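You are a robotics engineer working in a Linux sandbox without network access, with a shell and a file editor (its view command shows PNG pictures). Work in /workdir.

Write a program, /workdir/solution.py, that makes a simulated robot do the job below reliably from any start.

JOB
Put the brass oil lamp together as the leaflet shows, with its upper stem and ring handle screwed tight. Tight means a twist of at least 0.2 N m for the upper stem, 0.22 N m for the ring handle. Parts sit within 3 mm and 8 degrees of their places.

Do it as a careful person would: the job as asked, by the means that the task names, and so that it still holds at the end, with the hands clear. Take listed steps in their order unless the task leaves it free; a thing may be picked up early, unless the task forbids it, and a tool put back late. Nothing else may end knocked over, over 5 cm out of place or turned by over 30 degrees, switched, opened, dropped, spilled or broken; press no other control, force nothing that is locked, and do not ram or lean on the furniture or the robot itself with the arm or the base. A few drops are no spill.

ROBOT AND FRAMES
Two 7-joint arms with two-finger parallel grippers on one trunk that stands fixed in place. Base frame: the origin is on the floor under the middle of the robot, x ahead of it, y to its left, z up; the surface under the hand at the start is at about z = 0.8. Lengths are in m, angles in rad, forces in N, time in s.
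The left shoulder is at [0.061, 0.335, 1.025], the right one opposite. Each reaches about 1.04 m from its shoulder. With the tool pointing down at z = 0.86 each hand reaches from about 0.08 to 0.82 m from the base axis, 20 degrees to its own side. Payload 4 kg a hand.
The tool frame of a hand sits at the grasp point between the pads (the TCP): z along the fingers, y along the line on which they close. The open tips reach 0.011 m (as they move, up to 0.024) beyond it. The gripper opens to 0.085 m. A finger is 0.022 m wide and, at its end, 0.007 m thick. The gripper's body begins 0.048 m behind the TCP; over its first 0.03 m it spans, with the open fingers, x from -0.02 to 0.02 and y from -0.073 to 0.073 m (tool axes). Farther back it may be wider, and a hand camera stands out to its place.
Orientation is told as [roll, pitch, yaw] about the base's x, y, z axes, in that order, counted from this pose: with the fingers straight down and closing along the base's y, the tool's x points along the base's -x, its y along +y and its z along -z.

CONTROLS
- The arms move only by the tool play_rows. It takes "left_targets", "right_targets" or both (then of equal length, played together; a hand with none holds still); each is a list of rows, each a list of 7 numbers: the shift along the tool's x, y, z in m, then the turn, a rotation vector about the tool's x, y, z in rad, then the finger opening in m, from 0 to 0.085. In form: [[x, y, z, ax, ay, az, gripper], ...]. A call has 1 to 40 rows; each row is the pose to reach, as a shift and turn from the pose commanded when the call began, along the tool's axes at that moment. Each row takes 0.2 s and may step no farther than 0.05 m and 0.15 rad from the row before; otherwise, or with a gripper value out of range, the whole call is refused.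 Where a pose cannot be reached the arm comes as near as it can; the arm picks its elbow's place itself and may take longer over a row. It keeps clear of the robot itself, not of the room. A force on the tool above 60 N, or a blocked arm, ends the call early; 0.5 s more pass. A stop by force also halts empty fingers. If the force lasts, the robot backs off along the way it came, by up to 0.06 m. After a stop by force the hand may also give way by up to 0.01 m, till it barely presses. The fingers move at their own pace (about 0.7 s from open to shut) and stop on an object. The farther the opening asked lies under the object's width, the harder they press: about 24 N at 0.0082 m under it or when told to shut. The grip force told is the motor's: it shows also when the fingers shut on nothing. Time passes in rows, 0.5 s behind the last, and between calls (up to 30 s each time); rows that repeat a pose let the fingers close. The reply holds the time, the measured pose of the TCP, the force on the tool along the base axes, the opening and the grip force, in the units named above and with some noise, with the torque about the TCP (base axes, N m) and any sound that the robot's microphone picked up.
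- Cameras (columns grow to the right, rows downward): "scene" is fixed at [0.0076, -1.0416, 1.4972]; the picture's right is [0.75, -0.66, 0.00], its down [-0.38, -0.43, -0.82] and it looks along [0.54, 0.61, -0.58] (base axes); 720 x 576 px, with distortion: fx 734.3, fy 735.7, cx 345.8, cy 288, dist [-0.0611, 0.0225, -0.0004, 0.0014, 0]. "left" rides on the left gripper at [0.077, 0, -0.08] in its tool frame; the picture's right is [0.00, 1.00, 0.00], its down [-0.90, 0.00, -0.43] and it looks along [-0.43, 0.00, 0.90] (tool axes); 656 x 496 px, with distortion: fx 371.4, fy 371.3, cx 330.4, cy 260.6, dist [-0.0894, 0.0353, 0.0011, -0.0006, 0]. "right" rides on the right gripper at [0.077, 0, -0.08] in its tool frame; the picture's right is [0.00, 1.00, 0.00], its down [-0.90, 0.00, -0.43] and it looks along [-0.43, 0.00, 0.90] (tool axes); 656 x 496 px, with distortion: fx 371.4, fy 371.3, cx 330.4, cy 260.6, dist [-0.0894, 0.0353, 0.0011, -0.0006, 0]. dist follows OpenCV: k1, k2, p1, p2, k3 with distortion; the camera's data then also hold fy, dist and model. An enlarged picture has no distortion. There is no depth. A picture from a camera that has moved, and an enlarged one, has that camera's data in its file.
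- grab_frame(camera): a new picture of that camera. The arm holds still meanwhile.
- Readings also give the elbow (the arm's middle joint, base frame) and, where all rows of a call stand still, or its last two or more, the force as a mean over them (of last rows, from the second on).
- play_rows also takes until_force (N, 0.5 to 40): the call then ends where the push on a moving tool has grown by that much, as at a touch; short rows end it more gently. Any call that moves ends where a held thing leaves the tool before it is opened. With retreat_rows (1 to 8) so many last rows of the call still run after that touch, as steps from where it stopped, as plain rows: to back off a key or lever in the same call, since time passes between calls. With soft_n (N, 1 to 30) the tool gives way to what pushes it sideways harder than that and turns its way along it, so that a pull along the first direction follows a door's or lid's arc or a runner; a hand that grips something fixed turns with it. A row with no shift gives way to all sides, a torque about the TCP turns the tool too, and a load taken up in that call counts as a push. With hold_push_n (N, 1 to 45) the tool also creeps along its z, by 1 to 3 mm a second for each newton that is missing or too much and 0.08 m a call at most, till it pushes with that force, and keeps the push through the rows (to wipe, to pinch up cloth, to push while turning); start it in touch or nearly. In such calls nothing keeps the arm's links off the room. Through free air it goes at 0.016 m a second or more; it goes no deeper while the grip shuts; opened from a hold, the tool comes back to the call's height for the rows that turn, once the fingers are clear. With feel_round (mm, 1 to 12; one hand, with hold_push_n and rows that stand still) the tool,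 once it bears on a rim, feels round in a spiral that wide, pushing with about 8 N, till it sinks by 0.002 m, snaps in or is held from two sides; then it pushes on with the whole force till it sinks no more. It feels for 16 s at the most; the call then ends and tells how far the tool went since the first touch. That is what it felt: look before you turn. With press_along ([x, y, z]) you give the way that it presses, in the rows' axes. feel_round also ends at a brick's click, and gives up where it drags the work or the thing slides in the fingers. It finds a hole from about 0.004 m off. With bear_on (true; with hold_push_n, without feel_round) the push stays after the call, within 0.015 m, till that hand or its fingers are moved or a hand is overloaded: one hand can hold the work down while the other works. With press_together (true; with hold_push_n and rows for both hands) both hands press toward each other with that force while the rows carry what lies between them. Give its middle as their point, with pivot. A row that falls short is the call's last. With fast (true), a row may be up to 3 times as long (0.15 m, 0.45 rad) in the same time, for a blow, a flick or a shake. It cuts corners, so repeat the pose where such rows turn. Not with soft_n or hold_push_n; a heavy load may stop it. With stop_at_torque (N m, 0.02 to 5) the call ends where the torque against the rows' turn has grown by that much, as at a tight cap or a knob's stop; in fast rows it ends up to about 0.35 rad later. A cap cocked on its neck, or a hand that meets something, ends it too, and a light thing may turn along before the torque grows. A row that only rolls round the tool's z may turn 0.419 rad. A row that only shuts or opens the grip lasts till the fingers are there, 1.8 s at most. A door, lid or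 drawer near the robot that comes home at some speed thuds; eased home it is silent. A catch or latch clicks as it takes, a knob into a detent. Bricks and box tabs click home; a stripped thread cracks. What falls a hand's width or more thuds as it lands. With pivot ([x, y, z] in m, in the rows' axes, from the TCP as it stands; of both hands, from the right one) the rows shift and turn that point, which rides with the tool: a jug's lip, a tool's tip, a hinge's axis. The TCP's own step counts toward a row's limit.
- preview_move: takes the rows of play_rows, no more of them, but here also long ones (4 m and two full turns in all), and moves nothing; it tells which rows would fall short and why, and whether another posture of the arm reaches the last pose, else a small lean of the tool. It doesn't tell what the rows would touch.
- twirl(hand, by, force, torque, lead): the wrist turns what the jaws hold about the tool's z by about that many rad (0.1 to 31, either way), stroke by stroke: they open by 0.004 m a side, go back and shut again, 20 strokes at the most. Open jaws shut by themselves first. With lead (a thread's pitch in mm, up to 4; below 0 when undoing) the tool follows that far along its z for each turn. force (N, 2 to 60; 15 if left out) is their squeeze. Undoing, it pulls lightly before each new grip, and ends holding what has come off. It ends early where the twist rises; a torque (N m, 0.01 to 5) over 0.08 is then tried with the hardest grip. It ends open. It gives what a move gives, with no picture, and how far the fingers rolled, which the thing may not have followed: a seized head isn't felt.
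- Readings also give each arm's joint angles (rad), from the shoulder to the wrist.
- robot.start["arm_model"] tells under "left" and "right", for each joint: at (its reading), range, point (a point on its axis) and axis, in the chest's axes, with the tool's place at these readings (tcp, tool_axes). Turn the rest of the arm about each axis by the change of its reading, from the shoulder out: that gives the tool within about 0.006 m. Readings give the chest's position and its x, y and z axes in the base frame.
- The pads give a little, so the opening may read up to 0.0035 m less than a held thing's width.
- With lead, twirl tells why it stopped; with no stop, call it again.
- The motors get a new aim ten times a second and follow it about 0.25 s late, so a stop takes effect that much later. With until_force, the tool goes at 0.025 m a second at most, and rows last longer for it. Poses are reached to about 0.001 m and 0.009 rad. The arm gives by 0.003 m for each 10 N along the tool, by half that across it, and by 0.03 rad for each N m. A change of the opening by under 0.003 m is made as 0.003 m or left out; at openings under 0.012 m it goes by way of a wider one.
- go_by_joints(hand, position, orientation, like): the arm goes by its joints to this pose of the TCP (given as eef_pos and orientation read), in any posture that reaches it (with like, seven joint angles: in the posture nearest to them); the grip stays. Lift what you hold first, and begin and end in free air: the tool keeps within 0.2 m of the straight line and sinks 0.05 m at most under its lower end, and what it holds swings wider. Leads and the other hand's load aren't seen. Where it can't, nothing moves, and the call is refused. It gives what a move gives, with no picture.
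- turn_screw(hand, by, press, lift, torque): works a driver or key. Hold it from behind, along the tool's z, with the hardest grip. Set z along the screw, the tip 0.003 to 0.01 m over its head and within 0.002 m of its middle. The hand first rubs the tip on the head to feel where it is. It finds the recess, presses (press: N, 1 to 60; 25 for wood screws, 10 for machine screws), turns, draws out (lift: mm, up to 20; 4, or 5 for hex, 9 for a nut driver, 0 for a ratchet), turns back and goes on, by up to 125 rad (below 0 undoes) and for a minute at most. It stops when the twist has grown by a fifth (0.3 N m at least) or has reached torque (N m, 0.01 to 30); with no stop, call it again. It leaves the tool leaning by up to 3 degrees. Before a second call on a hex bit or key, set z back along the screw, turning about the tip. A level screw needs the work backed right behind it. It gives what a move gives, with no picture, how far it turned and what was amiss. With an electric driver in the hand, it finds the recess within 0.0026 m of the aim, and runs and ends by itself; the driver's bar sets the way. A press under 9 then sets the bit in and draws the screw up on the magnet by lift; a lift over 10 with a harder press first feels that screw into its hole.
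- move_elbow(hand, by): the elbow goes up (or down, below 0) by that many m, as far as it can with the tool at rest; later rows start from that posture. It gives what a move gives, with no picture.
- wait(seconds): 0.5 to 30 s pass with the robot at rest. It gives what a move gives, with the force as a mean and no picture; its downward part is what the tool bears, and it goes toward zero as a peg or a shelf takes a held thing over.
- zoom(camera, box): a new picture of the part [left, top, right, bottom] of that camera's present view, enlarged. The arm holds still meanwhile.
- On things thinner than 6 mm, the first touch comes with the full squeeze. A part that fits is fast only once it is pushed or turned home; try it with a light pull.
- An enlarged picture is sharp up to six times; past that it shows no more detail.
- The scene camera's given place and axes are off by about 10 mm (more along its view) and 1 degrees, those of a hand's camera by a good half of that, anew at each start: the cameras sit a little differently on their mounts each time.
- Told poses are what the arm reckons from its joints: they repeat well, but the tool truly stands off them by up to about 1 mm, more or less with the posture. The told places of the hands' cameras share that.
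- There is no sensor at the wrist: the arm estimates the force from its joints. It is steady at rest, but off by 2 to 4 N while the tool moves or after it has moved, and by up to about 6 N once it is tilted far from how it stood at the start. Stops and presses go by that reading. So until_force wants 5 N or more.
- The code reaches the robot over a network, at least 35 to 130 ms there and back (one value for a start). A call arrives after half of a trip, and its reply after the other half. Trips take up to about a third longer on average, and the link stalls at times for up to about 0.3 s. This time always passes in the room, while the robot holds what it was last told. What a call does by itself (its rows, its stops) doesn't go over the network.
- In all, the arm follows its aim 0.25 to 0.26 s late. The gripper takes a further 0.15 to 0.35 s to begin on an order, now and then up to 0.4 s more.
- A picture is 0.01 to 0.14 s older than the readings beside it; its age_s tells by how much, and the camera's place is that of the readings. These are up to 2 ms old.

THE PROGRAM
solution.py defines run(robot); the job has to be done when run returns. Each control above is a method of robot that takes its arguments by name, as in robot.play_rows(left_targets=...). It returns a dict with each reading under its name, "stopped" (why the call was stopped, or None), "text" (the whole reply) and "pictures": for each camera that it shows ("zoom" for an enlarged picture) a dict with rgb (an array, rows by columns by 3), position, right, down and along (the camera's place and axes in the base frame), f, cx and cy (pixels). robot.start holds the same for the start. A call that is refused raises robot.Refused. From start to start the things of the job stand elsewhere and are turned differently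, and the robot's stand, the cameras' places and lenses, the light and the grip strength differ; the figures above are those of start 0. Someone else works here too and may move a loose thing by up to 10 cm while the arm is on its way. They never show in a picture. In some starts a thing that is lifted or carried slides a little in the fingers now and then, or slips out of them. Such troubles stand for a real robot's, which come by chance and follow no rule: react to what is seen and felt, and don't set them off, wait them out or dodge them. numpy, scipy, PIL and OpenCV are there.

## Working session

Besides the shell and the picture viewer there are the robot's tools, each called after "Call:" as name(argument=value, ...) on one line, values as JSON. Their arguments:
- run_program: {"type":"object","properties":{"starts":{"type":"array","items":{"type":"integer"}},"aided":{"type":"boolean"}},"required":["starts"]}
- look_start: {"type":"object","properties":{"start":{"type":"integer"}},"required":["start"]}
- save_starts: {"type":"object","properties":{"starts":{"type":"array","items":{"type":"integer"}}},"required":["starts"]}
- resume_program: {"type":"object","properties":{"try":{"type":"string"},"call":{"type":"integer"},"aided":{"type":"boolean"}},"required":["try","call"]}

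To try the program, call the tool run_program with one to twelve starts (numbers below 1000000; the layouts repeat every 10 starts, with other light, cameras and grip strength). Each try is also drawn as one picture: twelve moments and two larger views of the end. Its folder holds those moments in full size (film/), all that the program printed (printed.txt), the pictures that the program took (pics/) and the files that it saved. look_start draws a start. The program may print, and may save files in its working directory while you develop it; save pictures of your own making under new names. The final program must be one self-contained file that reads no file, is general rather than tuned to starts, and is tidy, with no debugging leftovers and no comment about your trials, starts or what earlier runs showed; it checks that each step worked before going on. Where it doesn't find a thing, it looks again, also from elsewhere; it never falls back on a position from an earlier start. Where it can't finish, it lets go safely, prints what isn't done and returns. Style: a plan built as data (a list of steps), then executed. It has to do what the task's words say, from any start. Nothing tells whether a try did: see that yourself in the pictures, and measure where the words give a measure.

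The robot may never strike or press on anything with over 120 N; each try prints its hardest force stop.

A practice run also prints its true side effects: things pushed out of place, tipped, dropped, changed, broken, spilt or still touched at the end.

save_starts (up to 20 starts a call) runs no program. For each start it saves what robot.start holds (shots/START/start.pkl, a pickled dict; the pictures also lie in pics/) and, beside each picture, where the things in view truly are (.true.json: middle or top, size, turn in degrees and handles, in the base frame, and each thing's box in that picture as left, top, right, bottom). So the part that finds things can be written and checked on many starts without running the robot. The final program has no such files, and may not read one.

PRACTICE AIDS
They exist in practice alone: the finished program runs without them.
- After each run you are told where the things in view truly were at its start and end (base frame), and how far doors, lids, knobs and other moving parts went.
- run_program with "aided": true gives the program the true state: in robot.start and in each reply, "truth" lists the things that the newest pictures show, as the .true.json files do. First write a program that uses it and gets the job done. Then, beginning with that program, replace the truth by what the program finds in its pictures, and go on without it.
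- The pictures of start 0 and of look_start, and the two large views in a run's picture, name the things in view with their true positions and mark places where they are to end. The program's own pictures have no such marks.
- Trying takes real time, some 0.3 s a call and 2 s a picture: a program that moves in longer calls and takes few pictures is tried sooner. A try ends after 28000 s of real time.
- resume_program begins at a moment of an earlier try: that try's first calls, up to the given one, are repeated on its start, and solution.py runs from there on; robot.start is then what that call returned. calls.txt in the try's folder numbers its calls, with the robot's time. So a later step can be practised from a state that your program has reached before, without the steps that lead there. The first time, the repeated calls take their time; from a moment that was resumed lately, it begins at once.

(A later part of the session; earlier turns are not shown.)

```bash
cd /workdir && cat src/m_look.py src/n_handle.py
```

```text
# ---------------------------------------------------------------- the survey, and close looks at single parts

SURVEY = ((0.52, 0.42, 0, 35), (0.69, 0.40, -25, 30), (0.70, 0.22, 0, 30), (0.61, 0.03, -25, 27),
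          (0.50, 0.02, 45, 35), (0.55, 0.20, 80, 15), (0.45, 0.20, 0, 55), (0.56, 0.30, -70, 20))
SURVEY_HEIGHT, PARKED = 0.33, (0.40, 0.45, 0.36)


def survey_poses(bench, arm):
    side = SIDE[arm.hand]
    return [tool_pose((x, y * side, bench.table + SURVEY_HEIGHT), yaw * side * DEG, tilt * DEG) for x, y, yaw, tilt in SURVEY]


def survey(bench, arms):
    """Pictures the table in pairs from many sides, sets the cameras by that and maps what stands there."""
    for arm in arms.values():
        parked = tool_pose(np.multiply(PARKED, (1, SIDE[arm.hand], 1)) + bench.table * UP, 0, 25 * DEG)
        arm.line(shifted(arm.T, (parked - arm.T)[:3, 3] * (0, 0, 1)), 0.04)
        arm.rest = posture_for(arm, parked)
    firsts, seconds = [], []
    for arm in arms.values():
        make_way(bench, arm.other)
        for tool in survey_poses(bench, arm):
            q = posture_for(arm, tool)
            if q is not None:
                go_evenly(arm, q)
                firsts.append(arm.frame())
                arm.line(arm.T @ pose(p=0.04 * SIDE[arm.hand] * EY), 0.04)
                seconds.append(arm.frame())
                keep(firsts[-1], "survey"), keep(seconds[-1], "survey")  # dev
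    bench.table = calibrate(arms, firsts, bench.table)
    for arm in arms.values():
        balance(arm, firsts, bench.table)
    clouds = [stereo_points(a, arms[b.hand].correct(b)) for a, b in zip(firsts, seconds)]
    bench.mats, bench.edge = find_mats(firsts, bench.table), find_edge(clouds, bench.table)
    relief = find_relief(firsts, clouds, bench.table)
    bench.clutter = clutter_points(bench, relief)
    take_stock(bench, arms, firsts, 4)
    bench.clutter = clutter_points(bench, relief)


def search(bench, arms, lost):
    """Pictures the table anew, strikes off what no longer lies where it did, and looks for all that is missing."""
    wide = []
    for arm in sorted(arms.values(), key=lambda arm: -effort(arm.q, arm.rest)):
        get_ready(bench, arm)
        for tool in survey_poses(bench, arm):
            postures = (posture_for(arm, shifted(tool, rise * UP)) for rise in (0.0, 0.05))
            if look_from(bench, arm, (q for q in postures if q is not None and Space(bench, arm).room(q[None])[0] > Space.MARGIN)):
                wide.append(arm.frame())
                keep(wide[-1], "wide")  # dev
    for thing in bench.loose:
        thing.lost = thing not in [arm.load for arm in arms.values()] and brassiness(thing, wide) < 0.45
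        note("brassiness", thing.kind.name, brassiness(thing, wide))  # dev
    bench.drop_lost()
    take_stock(bench, arms, wide, 4, [site_of(thing) for thing in lost if thing.host])


def site_of(thing):
    return Site(thing.middle, max(0.05, thing.kind.shape.radius + 0.012), [thing.kind])


def find_again(bench, arms, thing):
    """Looks afresh at a thing that may have rolled or toppled."""
    bench.things.remove(thing)
    take_stock(bench, arms, [], 2, [site_of(thing)])


def brassiness(thing, views):
    """How much like brass these views show the place of a thing."""
    points = apply(thing.T, thing.kind.shape.cloud(3 * MM))
    samples = [view.brass[tuple(uv[view.inside(uv)].astype(int).T[::-1])] for view in views for uv in [view.project(points)[0]]]
    brass, shown = np.concatenate(samples).sum(0) + 255.0
    return brass / shown


def get_ready(bench, arm):
    """Clears the way and the sight for an arm that is to look about."""
    make_way(bench, arm.other)
    if not arm.load:
        arm.fingers(WIDE_OPEN)


def take_stock(bench, arms, wide, rounds, hints=()):
    """Has close looks where wide pictures hint at missing parts, and notes those that are there."""
    seen = []
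    for _ in range(rounds):
        sites = [next((old for old in seen if np.linalg.norm(old.centre - site.centre) < 8 * MM and site.kinds[0] in old.kinds), site)
                 for site in find_sites(bench, wide, bench.missing)]
        sites = [site for site in (*hints, *sites) if site not in seen or (site.verdict[2] > 0.3 and len(site.views) < 6)]
        sites = sites[:len(bench.missing) + 1]
        note("sites", len(sites), [k.name for k in bench.missing])  # dev
        examine(bench, arms, sites)
        seen = accept(bench, sites + [site for site in seen if site not in sites])
        if not bench.missing or not sites:
            break


def shows(bench, arm, point, radius):
    """Whether a hand's camera has the ball about a point in its picture, clear of the fingers and of tall things."""
    camera = arm.T @ CAMERA
    x = apply(inv(camera), point)
    fingers = apply(inv(CAMERA), finger_shape(round(arm.gap / MM)).cloud(4 * MM))
    tall = bench.clutter[np.linalg.norm(bench.clutter - point, axis=1) > 2 * radius + 0.03]
    in_the_way = cKDTree(np.linspace(point, camera[:3, 3], 40)).query(tall, distance_upper_bound=0.02)[0] < 0.6 * radius
    return ((np.abs(x[:2]) + radius < x[2] * np.array([0.85, 0.62])).all() and in_the_way.sum() < 6
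            and angle_between(fingers, x).min() * x[2] > radius)


def examine(bench, arms, sites):
    """Takes close pictures of each site from sides that are new to it."""
    def novelty(site, towards):
        return np.min([angle_between(towards, view.eye - site.centre) for view in site.views] + [towards[..., 0] + 9], 0)

    middle = np.mean([T[1, 3] for _, T in bench.mats] or [0.0])
    wanted = {site: max(3, len(site.views) + 2) for site in sites}
    for arm in sorted(arms.values(), key=lambda arm: -effort(arm.q, arm.rest)):
        own = [site for site in sites if (site.centre[1] > middle) == (arm.hand == "left")]
        while own := [site for site in own if len(site.views) < wanted[site]]:
            seed = min(own, key=lambda site: (len(site.views), np.linalg.norm(site.centre - np.mean([s.centre for s in own], 0))))
            had = len(seed.views)
            get_ready(bench, arm)
            look_from(bench, arm, vantages(
                bench, arm, seed.centre, 0.04, (0.33, 0.38, 0.28) if len(own) > 2 else (0.26, 0.32, 0.38),
                lambda towards: 2 * np.abs(towards[:, 2] - 0.72) + 4 * ramp(novelty(seed, towards), 65 * DEG, 15 * DEG)))
            for site in own:
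                towards = unit((arm.T @ CAMERA)[:3, 3] - site.centre)
                if shows(bench, arm, site.centre, min(0.5 * site.radius, 0.04)) and novelty(site, towards) > 22 * DEG:
                    site.views.append(arm.zoom(site.centre, site.radius))
                    keep(site.views[-1], "site", centre=site.centre, radius=site.radius, kinds=[k.name for k in site.kinds])  # dev
            own = [site for site in own if site is not seed or len(site.views) > had]


def zoom_on(arm, points, border=8 * MM):
    """An enlarged picture that holds these points."""
    centre = (points.min(0) + points.max(0)) / 2
    return arm.zoom(centre, 1.1 * np.linalg.norm(points - centre, axis=1).max() + border)


def grounded(bench, kind, R, middle):
    """The pose in which a part so turned rests on the table or mat with its middle over a point."""
    T = pose(R, middle - R @ kind.shape.middle)
    low = apply(T, kind.shape.vertices)
    return shifted(T, UP * (bench.ground(low, 0.0) - low[:, 2]).max())


# ---------------------------------------------------------------- measuring parts in the hand and on the lamp

SWELL = 0.3 * MM
IN_HAND = (1.5 * MM, 0.4 * MM, 1.5 * MM, 0.015, 0.1, 0.015)
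SEATED = (1.5 * MM, 1.5 * MM, 1.5 * MM, 0.04, 0.04, 0.05)
SLIDES = np.array([pose(rot(EY * turn), (x, 0, z)) for x, z, turn in itertools.product((-7 * MM, 0, 7 * MM), (0, 8 * MM), (-0.25, 0, 0.25))])


def standing(thing, shift=2.5 * MM, rise=1 * MM):
    """A guess at a thing that can only have shifted and turned on its spot."""
    return Guess(*thing.body, (shift, shift, rise, 1e-4, 1e-4, 0.1 if thing.kind.turns else 1e-4), swell=SWELL)


def shoves(thing):
    """Poses to which a standing thing may have been turned or pushed."""
    turns = np.arange(0.15, np.pi / thing.kind.turns, 0.15) if thing.kind.turns else np.empty(0)
    return thing.T @ np.r_[spin(np.r_[turns, -turns]), pose(p=8 * MM * np.array([EX, -EX, EY, -EY]))]


def fit_again(guess, starts, views, others, drifts):
    """The guess, or one fitted from another of these starts that the pictures bear out clearly better."""
    best = guess
    for T in starts if guess.support < 0.5 else ():
        other = replace(guess, T=T)
        fit([other], views, others, (5, 3, 1.5, 0.8), drifts)
        best = other if other.support > max(best.support, guess.support + 0.08) and other.shown.sum() > 0.5 * guess.shown.sum() else best
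    return best


def departure(before, thing, after):
    """How far a thing's surface has gone from one pose to another, at the most."""
    points = thing.kind.shape.cloud(6 * MM)
    if not thing.kind.turns:
        after = after @ spin(-heading(inv(before) @ after))
    return np.linalg.norm(apply(after, points) - apply(before, points), axis=1).max()


def sight(bench, arm, host, mouth):
    """Measures with both cameras how the held thing sits in the fingers and where its host stands.

    Gives the larger change, or None if the pictures don't show the thing.
    """
    thing = arm.load
    views = [zoom_on(eye, np.r_[thing.corners, mouth + 0.012 * np.r_[np.eye(3), -np.eye(3)]], 4 * MM) for eye in (arm, arm.other)]
    [keep(v, "sight", kind=thing.kind.name, T=thing.T, tool=arm.T, host=host.kind.name, H=host.T, others=[(t.kind.name, t.T) for t in bench.things if t not in (thing, host)]) for v in views]  # dev
    others, drifts = [*bench.bodies([thing, host]), *fingers_in(views[0])], (0.0, 1.5 * MM)
    held, lamp = Guess(*thing.body, IN_HAND, arm.T, SWELL), standing(host, 1 * MM, 0.7 * MM)
    fit([held, lamp], views, others, (4, 2.5, 1.5, 0.8, 0.5), drifts)
    if min(held.support, lamp.support) < 0.5:
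        note("poor sight", held.borne / held.shown, lamp.borne / lamp.shown)  # dev
        held = fit_again(held, arm.T @ SLIDES @ arm.hold, views, [*others, host.body], drifts)
        lamp = fit_again(lamp, shoves(host), views, [*others, (held.shape, held.T)], drifts)
        fit([held, lamp], views, others, (2.5, 1.5, 0.8, 0.5), drifts)
    D = inv(arm.T) @ held.T @ inv(thing.T) @ arm.T  # dev
    note("sight", thing.kind.name, held.borne / held.shown, D[:3, 3] / MM, rotvec(D[:3, :3]) / DEG, "lamp", lamp.borne / lamp.shown, (lamp.shown / MM).round(), (lamp.T - host.T)[:3, 3] / MM, heading(lamp.T @ inv(host.T)) / DEG)  # dev
    if not held.clear:
        return None
    stands = lamp.T if lamp.clear else host.T
    change = max(departure(thing.T, thing, held.T), departure(host.T, host, stands))
    arm.hold, thing.T = inv(arm.T) @ held.T, held.T
    bench.move(host, stands)
    return change


def astray(bench, arms, things, views):
    """Measures the lamp in these views; gives the things that they don't show in their seats, with how much they show of each."""
    hosts, hands = [thing.host for thing in things], [arm.body for arm in arms.values()]
    shown = [thing for thing in dict.fromkeys([*bench.done.values(), *things]) if thing in things or (thing and thing in hosts)]
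    bearers = [thing for thing in shown if thing in hosts or thing.kind in (FOOT, FONT, BAR)]

    def fitted():
        guesses = {thing: standing(thing) if thing in bearers else Guess(*thing.body, SEATED, swell=SWELL) for thing in shown}
        fit(list(guesses.values()), views, bench.bodies(shown) + hands, (4, 2.5, 1.5, 0.8), 1.5 * MM)
        return guesses

    guesses = fitted()
    for thing in bearers:
        guess = fit_again(guesses[thing], shoves(thing), views, bench.bodies([thing]) + hands, 1.5 * MM)
        if guess.clear and departure(thing.T, thing, guess.T) > 3 * MM:
            note("shoved", thing.kind.name, (guess.T - thing.T)[:3, 3] / MM, heading(guess.T @ inv(thing.T)) / DEG)  # dev
            bench.move(thing, guess.T)
            guesses = fitted()
    [keep(v, "check", others=[(t.kind.name, t.T) for t in bench.things], fitted=[(t.kind.name, g.T) for t, g in guesses.items()]) for v in views]  # dev
    doubtful = {}
    for thing, guess in guesses.items():
        off = apply(guess.T, thing.kind.shape.middle) - thing.middle
        note("check", thing.kind.name, guess.borne / guess.shown, (guess.shown / MM).round(), off / MM, rotvec(guess.T[:3, :3] @ thing.T[:3, :3].T) / DEG)  # dev
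        if guess.clear and thing in bearers:
            bench.move(thing, guess.T)
        if thing in things and not (guess.clear and (thing in bearers or np.linalg.norm(off[:2]) < 4 * MM) and abs(off[2]) < 2.8 * MM):
            doubtful[thing] = guess.shown.max()
    return doubtful


def check_seats(bench, arms, needed):
    """Checks that these parts sit on the lamp, and so do the loosely held ones in sight; looks closer where in doubt."""
    things = [thing for thing in bench.things if thing in needed or (thing.host and thing.kind in (WICK, BAR, SHADE))]
    views = [zoom_on(arm, np.concatenate([thing.corners for thing in things]), 15 * MM) for arm in arms.values()]
    sites = {thing: Site(thing.middle, thing.kind.shape.radius + 0.025, [thing.kind])
             for thing, shown in astray(bench, arms, things, views).items() if thing in needed or shown > 45 * MM}
    examine(bench, arms, list(sites.values()))
    for thing, site in sites.items():
        thing.lost = not site.views or bool(astray(bench, arms, [thing], site.views))
    lost = [thing.kind.name for thing in sites if thing.lost]
    if lost:
        raise Trouble(f"not in its seat: {', '.join(lost)}")


# ---------------------------------------------------------------- taking and putting down

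def creep(arm, goal, pace, force):
    """Goes straight to a pose by so much a row; tells whether a touch stopped it."""
    return arm.line(goal, pace, until_force=force)


def withdraw(arm):
    """Draws a hand straight out of a tight place: upward with its load, or else open and the way it came."""
    stance, arm.stance = arm.stance, None
    if stance and arm.load:
        arm.line(shifted(arm.T, (stance.above - arm.T)[2, 3] * UP), 0.008)
    elif stance:
        arm.fingers(stance.opening)
        arm.line(shifted(arm.T, (stance.back - stance.tool)[:3, 3]), 0.012)


def reach_round(bench, arm, thing, stance, eyes, rise):
    """Brings the open fingers round a thing, after a last look at it."""
    make_way(bench, arm.other)
    arm.fingers(stance.opening)
    travel(bench, arm, stance.q_back)
    arm.line(stance.back)
    guess, views = standing(thing, rise=rise), [zoom_on(eye, thing.corners) for eye in eyes]
    [keep(v, "close", kind=thing.kind.name, T=thing.T) for v in views]  # dev
    guess.slack = (*guess.slack[:5], 0.1 if thing.kind.turns or thing.T[2, 2] < 0.99 else 1e-4)
    fit([guess], views, bench.bodies([thing]) + fingers_in(views[0]), (4, 2.5, 1.5, 0.8), (0.0, 1.5 * MM)[:len(views)])
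    change, moved = guess.T @ inv(thing.T), departure(thing.T, thing, guess.T)
    note("pick", thing.kind.name, arm.hand, guess.borne / guess.shown, (guess.shown / MM).round(), (apply(change, thing.middle) - thing.middle) / MM, heading(change) / DEG)  # dev
    if guess.clear:
        thing.T = guess.T
    elif thing.host:
        check_seats(bench, {eye.hand: eye for eye in eyes}, [thing])
    else:
        thing.lost = True
    if not guess.clear or moved > 6 * MM:
        raise Trouble(f"the {thing.kind.name} is not where it was")
    arm.line(change @ stance.back)
    arm.stance = stance
    if creep(arm, change @ stance.tool, 5 * MM, 12):
        thing.lost = not thing.host
        raise Trouble(f"the fingers met something on the way to the {thing.kind.name}")


def pick(bench, transfer):
    arm, thing, stance = transfer.arm, transfer.thing, transfer.pick
    bench.tried.append((thing.kind, arm.hand, transfer.hold))
    reach_round(bench, arm, thing, stance, [arm], 0.2 * MM)
    arm.fingers(0)
    note("gripped", arm.gap / MM, transfer.width / MM, arm.read("finger_force"))  # dev
    if abs(arm.gap - transfer.width) > 4.5 * MM:
        thing.lost = True
        raise Trouble(f"the fingers missed the {thing.kind.name}")
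    arm.load, arm.hold = thing, inv(stance.tool) @ stance.part
    arm.origin = arm.T @ arm.hold
    withdraw(arm)


def let_go(arm):
    arm.load = None
    withdraw(arm)


def carry(bench, arm, stance):
    make_way(bench, arm.other)
    travel(bench, arm, stance.q_above)
    arm.line(stance.above)


def set_down(bench, arm, stance):
    """Carries the held thing to a place on the table, lowers it till it rests there and lets go."""
    carry(bench, arm, stance)
    arm.stance = stance
    creep(arm, shifted(stance.part @ inv(arm.hold), -1 * MM * UP), 2 * MM, 7)
    arm.load.T = stance.part
    let_go(arm)


def stance_with_load(bench, arm, goal):
    """The best way to put down at a goal what an arm holds, as it holds it; or None."""
    return Stances(bench, arm, arm.load, goal, inv(arm.hold)[None], [arm.gap]).best(0)


# ---------------------------------------------------------------- sliding a part into its seat

def poor_sight(tools):
    """A cost for tool poses whose camera looks upward, or along the line on which the other hand's camera looks."""
    along = tools[..., :3, :3] @ unit(-CAMERA[:3, 3])
    return ramp(np.abs(along[..., 1]), 0.65, 0.9) + 0.6 * ramp(along[..., 2], -0.1, 0.3)


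def showing_pose(bench, arm, mouth):
    """The nearest free pose beside the present one at which the held thing does not hide mouth from the hand's camera."""
    own = np.r_[apply(arm.hold, arm.load.kind.shape.cloud(3 * MM)), finger_shape(round(arm.gap / MM)).cloud(3 * MM)]
    ways = spin(np.arange(12) * np.pi / 6)[:, :3, 0]
    space = Space(bench, arm)
    for T in shifted(arm.T, np.concatenate([[np.zeros(3)], *(ways * r for r in np.arange(0.01, 0.09, 0.006))])):
        local = apply(inv(T), mouth) - CAMERA[:3, 3]
        if angle_between(own - CAMERA[:3, 3], local).min() * np.linalg.norm(local) > 11 * MM:
            path = arm.chain.follow(arm.q, between(arm.T, T, 0.015))
            if path is not None and space.room(path).min() > 5 * MM:
                return T
    return arm.T


def feel_for_mouth(arm):
    """Has a part that bears on the rim of its seat feel round for the way in; tells whether it sank."""
    height = arm.T[2, 3]
    arm.play(np.zeros((2, 6)), hold_push_n=5, feel_round=3, press_along=(-arm.T[2, :3]).tolist())
    note("felt", (arm.T[2, 3] - height) / MM)  # dev
    return arm.T[2, 3] < height - 2 * MM


def slide_in(arm, stance, tool, depth, short):
    """Lowers the held part by depth towards the tool pose at which it is seated, stopping short of it; tells whether it went in."""
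    arm.line(shifted(tool, (depth + 10 * MM) * UP), 0.01)
    arm.stance = stance
    arm.line(shifted(tool, (depth + 4 * MM) * UP), 2 * MM)
    note("over", (arm.T - tool)[:3, 3] / MM - (0, 0, depth / MM + 4))  # dev
    touched = creep(arm, shifted(tool, max(depth - 8 * MM, short) * UP), 1 * MM, 6)
    note("entry", touched, (arm.T - tool)[:3, 3] / MM - (0, 0, depth / MM))  # dev
    if touched and arm.load.kind is SHADE:
        keep(arm.other.zoom(arm.load.T[:3, 3], 0.03), "watch")  # dev
        touched = not feel_for_mouth(arm)
        tool = shifted(tool, (arm.T - tool)[:3, 3] * (1, 1, 0))
    if not touched and (arm.T - tool)[2, 3] > short + 1 * MM:
        touched = creep(arm, shifted(tool, short * UP), 3 * MM if depth > 20 * MM else 1 * MM, 10)
        note("slide", touched, (arm.T - tool)[:3, 3] / MM)  # dev
    keep(arm.other.zoom(arm.load.middle, 0.04), "watch")  # dev
    return not touched or (arm.T - tool)[2, 3] < min(short + 4 * MM, depth - 4 * MM)


# ---------------------------------------------------------------- screwing

LEAD, MOST_TWIST = 1.6 * MM, 0.42


class Winder:
    """A hand that stands over a threaded part with its open fingers round it."""

    def __init__(self, arm):
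        self.arm, self.axis = arm, arm.T[:3, 3]

    def stroke(self, by, step, limit):
        """Grips, rolls clockwise and opens again; gives the twist that the fingers held and whether it stopped them."""
        arm = self.arm
        if arm.roll_left < min(by + 0.4, np.pi - 0.3):
            arm.roll(-np.pi, 0.4)
            arm.line(shifted(arm.T, (self.axis - arm.T[:3, 3]) * (1, 1, 0)))
        arm.fingers(0)
        start = arm.T
        stopped = arm.roll(min(by, arm.roll_left - 0.4), step, LEAD, stop_at_torque=limit)
        if by > 3 and not stopped:
            self.axis = (start + arm.T)[:3, 3] / 2
        moment = arm.read("moment")[2]
        arm.fingers(arm.stance.opening)
        note("wring", by, stopped, "twist", moment - arm.read("moment")[2], self.axis / MM, arm.roll_left)  # dev
        twist = moment - arm.read("moment")[2]
        spy(arm)  # dev
        return twist, stopped

    def tighten(self, needed):
        """Gives short firm turns till the twist is well over what is needed; gives the greatest twist measured."""
        best = 0.0
        for _ in range(10):
            best = max(best, self.stroke(0.07, 0.035, MOST_TWIST)[0])
            if best > 1.5 * needed or best < 0.08:
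                break
        return best

    def wind_home(self, needed):
        """Turns the part by half turns till it is tight; tells whether it got so."""
        for _ in range(20):
            twist, stopped = self.stroke(np.pi, 0.2, needed + 0.03)
            if (stopped or twist > 0.13) and self.tighten(needed) > 1.15 * needed:
                return True
        return False
```

```bash
cd /workdir && cat src/o_place.py src/p_steps.py src/q_run.py src/x_dev.py
```

```text
# ---------------------------------------------------------------- room on the table

RING_TOP, FOOT_ROOM = 0.285, 0.075
YAWS = spin(np.arange(24) * np.pi / 12)


def lamp_spot(bench, arms):
    """A place for the foot on the bare table, near enough for a hand to come straight down on the lamp's top."""
    y, back = (g.ravel() for g in np.meshgrid(np.arange(-0.16, 0.161, 0.005), np.arange(0.075, 0.26, 0.005)))
    spots = np.c_[np.polyval(bench.edge, y) + back, y, np.full(len(y), bench.table)]
    cost = np.min([arm.chain.postures(tool_pose(spots + RING_TOP * UP, 0, 0))[1].min(1) for arm in arms.values()], 0)
    cost += 0.6 * ramp(back, 0.11, 0.075) + 2 * np.abs(y - bench.part(FOOT).T[1, 3])
    cost[bench.ground(spots, FOOT.shape.high[0] + 5 * MM) > bench.table] = np.inf
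    if len(bench.clutter):
        cost += 5 * ramp(cKDTree(bench.clutter[:, :2]).query(spots[:, :2])[0], 0.2, 0.08) ** 2
    for thing in bench.things:
        if thing.kind is not FOOT:
            away = reach_of(thing, spots)
            cost += 0.6 * (away < FOOT_ROOM) + 0.15 * ramp(away, FOOT_ROOM + 0.03, FOOT_ROOM)
    if np.isinf(cost.min()):
        raise Trouble("the table has no free place for the foot within reach")
    return spots[cost.argmin()]


def reach_of(thing, spots):
    """How near a thing comes to each of these spots, seen from above."""
    return cKDTree(apply(thing.T, thing.kind.shape.cloud(3 * MM))[:, :2]).query(spots[..., :2])[0]


def free_spots(bench, thing, count=4):
    """Level places with room round them where a thing can be put for a while, each with its cost."""
    radius, grid = thing.kind.shape.radius, field_points(0.015).reshape(-1, 2)
    spots = np.c_[grid, bench.ground(np.c_[grid, grid[:, 0]], radius + 3 * MM)]
    points = np.concatenate([bench.clutter] + [apply(T, shape.cloud(6 * MM)) for shape, T in bench.bodies([thing])[len(bench.mats):]])
    room = np.minimum(cKDTree(points[:, :2]).query(grid)[0], np.linalg.norm(grid - bench.spot[:2], axis=1) - FOOT_ROOM - 0.01) - radius
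    inside = spots[:, 0] - np.polyval(bench.edge, spots[:, 1]) - radius
    cost = 2 * ramp(room, 0.07, 0.005) ** 2 + ramp(inside, 0.08, 0.02) + 3 * np.abs(spots[:, 0] - 0.58) + np.linalg.norm(spots - thing.middle, axis=1)
    level = spots[:, 2] == bench.ground(spots, -min(radius + 3 * MM, 0.04))
    cost[(room < 0.005) | (inside < 0.02) | (np.abs(spots[:, 1]) > 0.42) | (spots[:, 0] > 0.8) | ~level] = np.inf
    for _ in range(count):
        if np.isfinite(cost.min()):
            spot = spots[cost.argmin()]
            yield spot, cost.min()
            cost[np.linalg.norm(spots - spot, axis=1) < 0.08] = np.inf


def table_goals(bench, thing):
    """Free places on the table for a thing, with the poses in which it can rest there; the more upright the better."""
    kind = thing.kind
    for spot, cost in free_spots(bench, thing):
        lying = [grounded(bench, kind, R @ turn[:3, :3], spot) for R in resting(kind)[kind is WICK:]
                 for turn in look_alikes(kind, 1)[:None if kind.turns and abs(R[2, 2]) < 0.99 else 1]]
        poses = np.concatenate([pose(p=spot) @ YAWS @ pose(p=-spot) @ T for T in lying])
        poses = poses[bench.above_ground(poses, kind.shape.vertices) > -1 * MM]
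        yield Goal(poses, 0.03, lambda tools, costs=cost + 2 * angle_between(poses[:, :3, 2], UP): costs)


# ---------------------------------------------------------------- the steps

BAR_LEAD = 4 * DEG  # tightening the ring handle draws the bar round by about this much


def best_transfer(bench, arms, thing, holds, goals, best=None):
    """The best way for either arm to take a thing to one of these goals, if it is better than the one given."""
    for arm in sorted(arms.values(), key=lambda arm: -SIDE[arm.hand] * thing.middle[1]):
        best = plan_transfer(bench, arm, thing, holds, goals, best.cost - 0.3 if best else np.inf) or best
    note("plan", thing.kind.name, len(holds.turns), len(goals), describe(best))  # dev
    return best


def put_away(bench, arm):
    """Puts down what an arm holds: where it came from or at a free place."""
    for goal in itertools.chain([Goal(arm.origin[None], 0.035)], table_goals(bench, arm.load)):
        stance = stance_with_load(bench, arm, goal)
        if stance:
            return set_down(bench, arm, stance)
    raise Trouble(f"there is no place to put down the {arm.load.kind.name}")


def set_aside(bench, arms, thing):
    """Moves a thing to a free place, as upright as one grip can get it, and looks how it lies; tells whether there was a way."""
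    goals = list(table_goals(bench, thing))
    transfer = best_transfer(bench, arms, thing, grasps(thing.kind), goals)
    if not transfer or transfer.place.part[2, 2] < 0.9:
        transfer = best_transfer(bench, arms, thing, pinches(thing), goals, transfer)
    if transfer:
        pick(bench, transfer)
        set_down(bench, transfer.arm, transfer.place)
        find_again(bench, arms, thing)
    return bool(transfer)


def take(bench, arms, kind, goal):
    """Gets a part into a hand that can put it at a goal; gives that arm and its stance.

    Where no grip serves, the part is first laid down more handily, or its neighbours are moved away.
    """
    for arm in (arm for arm in arms.values() if arm.load):
        stance = arm.load.kind is kind and stance_with_load(bench, arm, goal)
        if stance:
            return arm, stance
        put_away(bench, arm)
    for _ in range(4):
        things = sorted((thing for thing in bench.loose if thing.kind is kind), key=lambda thing: -thing.middle[2])
        if not things:
            raise Trouble(f"the {kind.name} is not to be seen")
        for thing in things:
            transfer = best_transfer(bench, arms, thing, grasps(kind), [goal])
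            if transfer:
                pick(bench, transfer)
                return transfer.arm, transfer.place
        away = {other: reach_of(other, things[0].middle) for other in bench.loose if other.kind not in (kind, FOOT, SHADE)}
        neighbours = sorted((other for other in away if away[other] < 0.09), key=away.get)
        if not any(set_aside(bench, arms, thing) for thing in things + neighbours):
            break
    raise Trouble(f"there is no way to bring the {kind.name} to its place")


def stand(bench, arms, step):
    """Stands the foot where a hand can come straight down on the finished lamp."""
    foot = bench.part(FOOT)
    bench.spot = lamp_spot(bench, arms)
    note("spot", bench.spot / MM, foot.T[:3, 3] / MM, bench.edge)  # dev
    for arm in arms.values():
        choose_rest(bench, arm, bench.spot)
    for thing in bench.loose:
        if thing is not foot and reach_of(thing, bench.spot) < FOOT_ROOM and not set_aside(bench, arms, thing):
            raise Trouble(f"the {thing.kind.name} cannot be moved out of the foot's way")
    arm, stance = take(bench, arms, FOOT, Goal(shifted(YAWS, bench.spot), 0.035))
    set_down(bench, arm, stance)
    foot.T = pose(p=foot.T[:3, 3])
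    check_seats(bench, arms, [foot])
    return foot


def seats(bench, step):
    """The poses in which a step's part may end."""
    host = bench.part(step.host)
    turns = look_alikes(SHADE) if step.kind is SHADE else YAWS
    if step.kind is BAR:
        turns = spin(heading(bench.part(FONT).T) + BAR_LEAD - heading(host.T)) @ look_alikes(FONT)
    return host.T @ shifted(turns, np.array(step.seat) * MM)


def nearest_seat(bench, step, T):
    poses = seats(bench, step)
    return poses[np.argmax((poses[:, :3, :3] * T[:3, :3]).sum((1, 2)))]


def insert(bench, arm, stance, step):
    """Takes aim with the part that is held over its seat and slides it in; where it meets the rim, it aims a little aside."""
    thing, depth, misses = arm.load, step.depth * MM, 0
    for _ in range(8):
        mouth = nearest_seat(bench, step, stance.part)[:3, 3] + depth * UP
        arm.line(showing_pose(bench, arm, mouth))
        change = sight(bench, arm, bench.part(step.host), mouth)
        if change is None:
            break
        if departure(stance.part, thing, stance.tool @ arm.hold) > 5 * MM:
            raise Trouble(f"the {thing.kind.name} has slid in the fingers")
        if change < 2.5 * MM:
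            aside = 0.8 * MM * np.sqrt(misses) * rot(2.4 * misses * UP) @ EX
            if slide_in(arm, stance, shifted(nearest_seat(bench, step, stance.part), aside) @ inv(arm.hold), depth, step.short * MM):
                return
            withdraw(arm)
            misses += 1
    put_away(bench, arm)
    raise Trouble(f"the {thing.kind.name} could not be brought into its seat")


def mount(bench, arms, step):
    """Slides a part over its rod or into its socket and lets it settle."""
    arm, stance = take(bench, arms, step.kind, Goal(seats(bench, step), (step.depth + 14) * MM, poor_sight))
    thing = arm.load
    carry(bench, arm, stance)
    with contextlib.suppress(Slip):
        insert(bench, arm, stance, step)
    thing.T, thing.host, thing.lost = nearest_seat(bench, step, stance.part), bench.part(step.host), False
    let_go(arm)
    bench.done[step] = thing
    check_seats(bench, arms, [thing])
    return thing


def screw(bench, arms, step):
    """Screws a part that stands on its thread tight, with the hand coming straight down on it."""
    thing = bench.part(step.kind)
    hold, goal = pose(TOOL_DOWN, step.grip_height * MM * UP), Goal(thing.T @ look_alikes(thing.kind), 0.0)
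    options = [(Stances(bench, arm, thing, goal, hold[None], [step.grip_width * MM]).best(0), arm) for arm in arms.values()]
    stance, arm = min((option for option in options if option[0]), key=lambda option: option[0].cost, default=(None, None))
    if not stance:
        raise Trouble(f"no hand can come down on the {thing.kind.name}")
    note("screw", arm.hand, stance.cost, stance.q_back)  # dev
    reach_round(bench, arm, thing, stance, [arm, arm.other], 2 * MM)
    winder, start = Winder(arm), arm.T
    tight = winder.wind_home(step.twist)
    for _ in range(step.bedding * tight):
        winder.stroke(0.5, 0.0125, MOST_TWIST)
    turned = spin(heading(arm.T @ inv(start)) if thing.kind.turns else 0.0)
    thing.T = shifted(pose(thing.T[:3, :3]) @ turned, apply(thing.host.T, np.array(step.seat) * MM))
    withdraw(arm)
    if not tight:
        raise Trouble(f"the {thing.kind.name} does not get tight")
    check_seats(bench, arms, [thing])
    return thing


def finish(bench, arms, step):
    """Takes the hands away and checks the parts that nothing holds down."""
    for arm in arms.values():
        get_ready(bench, arm)
    check_seats(bench, arms, [thing for thing in bench.things if thing.kind in (WICK, BAR, RING, SHADE)])


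@dataclass(eq=False)
class Step:
    """One thing to do. Lengths are in mm.

    seat: where the part ends in its host's frame; depth: how far it slides to get there; short: how high over it the fingers open.
    grip_width, grip_height: what the fingers turn round, and the TCP's height over the part's underside.
    twist: how tight, in N m; bedding: how many slow strokes follow, so that a later screw cannot turn this one on.
    """
    action: callable
    kind: Kind = None
    host: Kind = None
    seat: tuple = None
    depth: float = 0.0
    short: float = 2.0
    grip_width: float = 0.0
    grip_height: float = 0.0
    twist: float = 0.0
    bedding: int = 0

    def __str__(self):
        return self.action.__name__ + (f" the {self.kind.name}" if self.kind else "")


PLAN = [
    Step(stand, FOOT),
    Step(mount, BALUSTER, FOOT, (0, 0, 28), 144),
    Step(mount, PAN, FOOT, (0, 0, 66), 106),
    Step(mount, BEAD, FOOT, (0, 0, 82), 90),
    Step(mount, FONT, FOOT, (0, 0, 100), 72),
    *[Step(mount, WICK, FONT, (x, y, 27.6), 12.4) for x, y in ((58, 0), (0, 58), (-58, 0), (0, -58))],
    Step(mount, LID, FOOT, (0, 0, 140), 32),
    Step(mount, STEM, FOOT, (0, 0, 165), 7, short=-1),
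    Step(screw, STEM, seat=(0, 0, 160), grip_width=26, grip_height=34, twist=0.2, bedding=4),
    Step(mount, BAR, STEM, (0, 0, 40), 36),
    Step(mount, COLLAR, STEM, (0, 0, 54.2), 21.8),
    Step(mount, RING, STEM, (0, 0, 71.5), 4.5, short=-2.5),
    Step(screw, RING, seat=(0, 0, 66.2), grip_width=36, grip_height=50, twist=0.22),
    *[Step(mount, SHADE, BAR, (x, 0, 3.2), 12.8) for x in (58, -58)],
    Step(finish),
]


# ---------------------------------------------------------------- carrying out the plan

ATTEMPTS = 7


def get_bearings(bench, arms, step):
    """Frees the hands from tight places, and looks for the parts that have gone astray or that a step needs."""
    for arm in arms.values():
        withdraw(arm)
    lost = bench.drop_lost()
    if lost or step.kind in bench.missing:
        search(bench, arms, lost)


def next_step(bench):
    return next((step for step in PLAN if step not in bench.done), None)


def carry_out(bench, arms):
    """Does the steps in their order; after a setback it goes back to the first one that is not done."""
    setbacks = dict.fromkeys(PLAN, 0)
    while step := next_step(bench):
        try:
            get_bearings(bench, arms, step)
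            step = next_step(bench)
            bench.done[step] = step.action(bench, arms, step)
            bench.tried.clear()
            checkpoint("s%d" % PLAN.index(step), (bench, arms))  # dev
        except Trouble as trouble:
            print(f"Setback ({step}): {trouble}")
            note("SETBACK", step, trouble), checkpoint("trouble", (bench, arms))  # dev
            setbacks[step] += 1
            if setbacks[step] == ATTEMPTS:
                raise


def give_up(bench, arms):
    """Puts down what the hands hold and takes them away."""
    for arm in arms.values():
        with contextlib.suppress(Trouble):
            withdraw(arm)
            if arm.load:
                put_away(bench, arm)
            if arm.rest is not None:
                make_way(bench, arm)


def run(robot):
    robot = Recorder(robot)  # dev
    bench, readings = Bench(), dict(robot.start)
    arms = {hand: Arm(robot, hand, readings) for hand in HANDS}
    arms["left"].other, arms["right"].other = arms["right"], arms["left"]
    readings.pop("pictures")  # dev
    try:
        survey(bench, arms)
        checkpoint("survey", (bench, arms))  # dev
        carry_out(bench, arms)
        print("The lamp is together.")
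    except Trouble as trouble:
        give_up(bench, arms)
        print(f"Gave up: {trouble}. Not done: {'; '.join(str(step) for step in PLAN if step not in bench.done)}.")


# ================================================================ development only
import pickle, time, os, sys, glob
np.set_printoptions(precision=2, suppress=True, linewidth=200)
def keep(view, tag, **more):
    d = {k: v for k, v in view.__dict__.items() if k not in ("layers", "brass")}
    d["rgb"] = cv2.imencode(".png", view.rgb)[1]
    with open("views.pkl", "ab") as f:
        pickle.dump((tag, d, dict(more, call=Recorder.count)), f)
    return view
def _fmt(w):
    if isinstance(w, (float, np.floating)): return "%.2f" % w
    if isinstance(w, (list, tuple)): return "(" + " ".join(map(_fmt, w)) + ")"
    return str(w)
def note(*words):
    with open("log.txt", "a") as f:
        print("#", Recorder.count, "cpu%.0f" % time.process_time(), *map(_fmt, words), file=f)
class Recorder:
    count = 0
    def __init__(self, robot):
        self.robot, self.Refused, self.start = robot, robot.Refused, robot.start
    def __getattr__(self, control):
        def call(**a):
            hand = a.get("hand") or a.get("camera") or ("left" if "left_targets" in a else "right")
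            rows = a.get(hand + "_targets")
            opts = {k: (np.round(v, 3).tolist() if not isinstance(v, str) else v) for k, v in a.items() if "targets" not in k and k not in ("hand", "camera", "like", "orientation")}
            what = f"{control} {hand[0]} " + (f"n{len(rows)} {np.array(rows[-1]) * (1000, 1000, 1000, 57.3, 57.3, 57.3, 1000)} " if rows else "") + str(opts or "")
            try:
                r = getattr(self.robot, control)(**a)
            except self.robot.Refused as e:
                print("R", what, "REFUSED", e, file=open("log.txt", "a")); raise
            Recorder.count += 1
            with open("log.txt", "a") as f:
                if hand + "_eef_pos" in r:
                    g = lambda n: np.array(r[f"{hand}_{n}"])
                    print(Recorder.count, "t%.0f" % r["time"], what, "->", g("eef_pos") * 1000, "F", g("force").round(1), "M", g("moment"), "gap %.1f/%.0f" % (g("finger_gap") * 1000, g("finger_force")), (r["stopped"] or "").replace("the force on the tool changed by as much as was asked", "TOUCH").replace("; the commanded pose now lies on the row's line, as far along as the tool got", ""), file=f)
                    known = ("time:", "left_", "right_", "chest", "truth", "left joints allow", "right joints allow", "stopped in row")
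                    rest = [l for l in r["text"].split("\n") if l.strip() and not l.startswith(known)]
                    if rest: print("    TEXT", " | ".join(rest)[:600], file=f)
                else:
                    print(Recorder.count, what, file=f)
            return r
        return call
class _P(pickle.Pickler):
    def persistent_id(self, o):
        if isinstance(o, Kind): return ("kind", o.name)
        if isinstance(o, Recorder): return ("robot",)
        if isinstance(o, Step): return ("step", PLAN.index(o))
        if isinstance(o, type) and o.__module__ == Kind.__module__: return ("class", o.__name__)
    def reducer_override(self, o):
        if type(o).__module__ == Kind.__module__ and not isinstance(o, type) and not callable(o):
            return (object.__new__, (type(o),), {k: v for k, v in o.__dict__.items() if k not in ("layers", "brass", "pictures")})
        return NotImplemented
def checkpoint(name, state):
    note("CHECKPOINT", name)
    with open(f"state_{Recorder.count:04d}_{name}.pkl", "wb") as f:
        _P(f).dump(state)
def restore(path, robot):
    class U(pickle.Unpickler):
        def persistent_load(self, p):
            return robot if p[0] == "robot" else PLAN[p[1]] if p[0] == "step" else globals()[p[1]] if p[0] == "class" else next(k for k in KINDS if k.name == p[1])
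    Recorder.count = int(os.path.basename(path).split("_")[1])
    out = U(open(path, "rb")).load()
    out[0].__dict__.setdefault("tried", [])
    for a in out[1].values(): a.__dict__.setdefault("trail", []), a.__dict__.setdefault("shunned", [])
    return out
def describe(transfer):
    def one(st):
        z = st.tool[:3, 2]
        return 'tilt %.0f az %.0f camz %.2f open %.0f c %.2f' % (np.degrees(np.arccos(np.clip(-z[2], -1, 1))), np.degrees(np.arctan2(z[1], z[0])), st.tool[2, 0], st.opening * 1000, st.cost)
    return transfer and '%s %.2f w%.0f | %s | %s' % (transfer.arm.hand, transfer.cost, transfer.width * 1000, one(transfer.pick), one(transfer.place))
def upgrade(bench, arms):
    """old pickles"""
    bench.done = {}
    for a in arms.values(): a.stance = a.origin = None
    for t in bench.things: t.host, t.lost = None, False
    for step in PLAN:
        c = [t for t in bench.things if t.kind is step.kind and getattr(t, "mounted", False)]
        if c and step.action is mount:
            t = min(c, key=lambda t: np.linalg.norm(t.T[:3, 3] - apply(bench.part(step.host).T, np.array(step.seat) * MM)))
            t.host = bench.part(step.host); bench.done[step] = t
            if t.kind is WICK: t.T = t.host.T @ pose(p=np.array(step.seat) * MM)
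        elif c: bench.done[step] = c[0]
    return bench, arms
def spy(arm):
    """aided runs: the true turns of the lamp's parts"""
    if "truth" in arm.readings or getattr(spy, "on", False):
        arm.other.zoom(arm.T[:3, 3] - 0.05 * UP, 0.12)
        note("TRUE", *["%s %.0f z%.0f" % (t["name"].split()[-1], t["yaw"], t["centre"][2] * 1000) for t in arm.readings["truth"] if t["name"].split()[-1] in ("foot", "font", "stem", "bar", "handle", "lid")])
```

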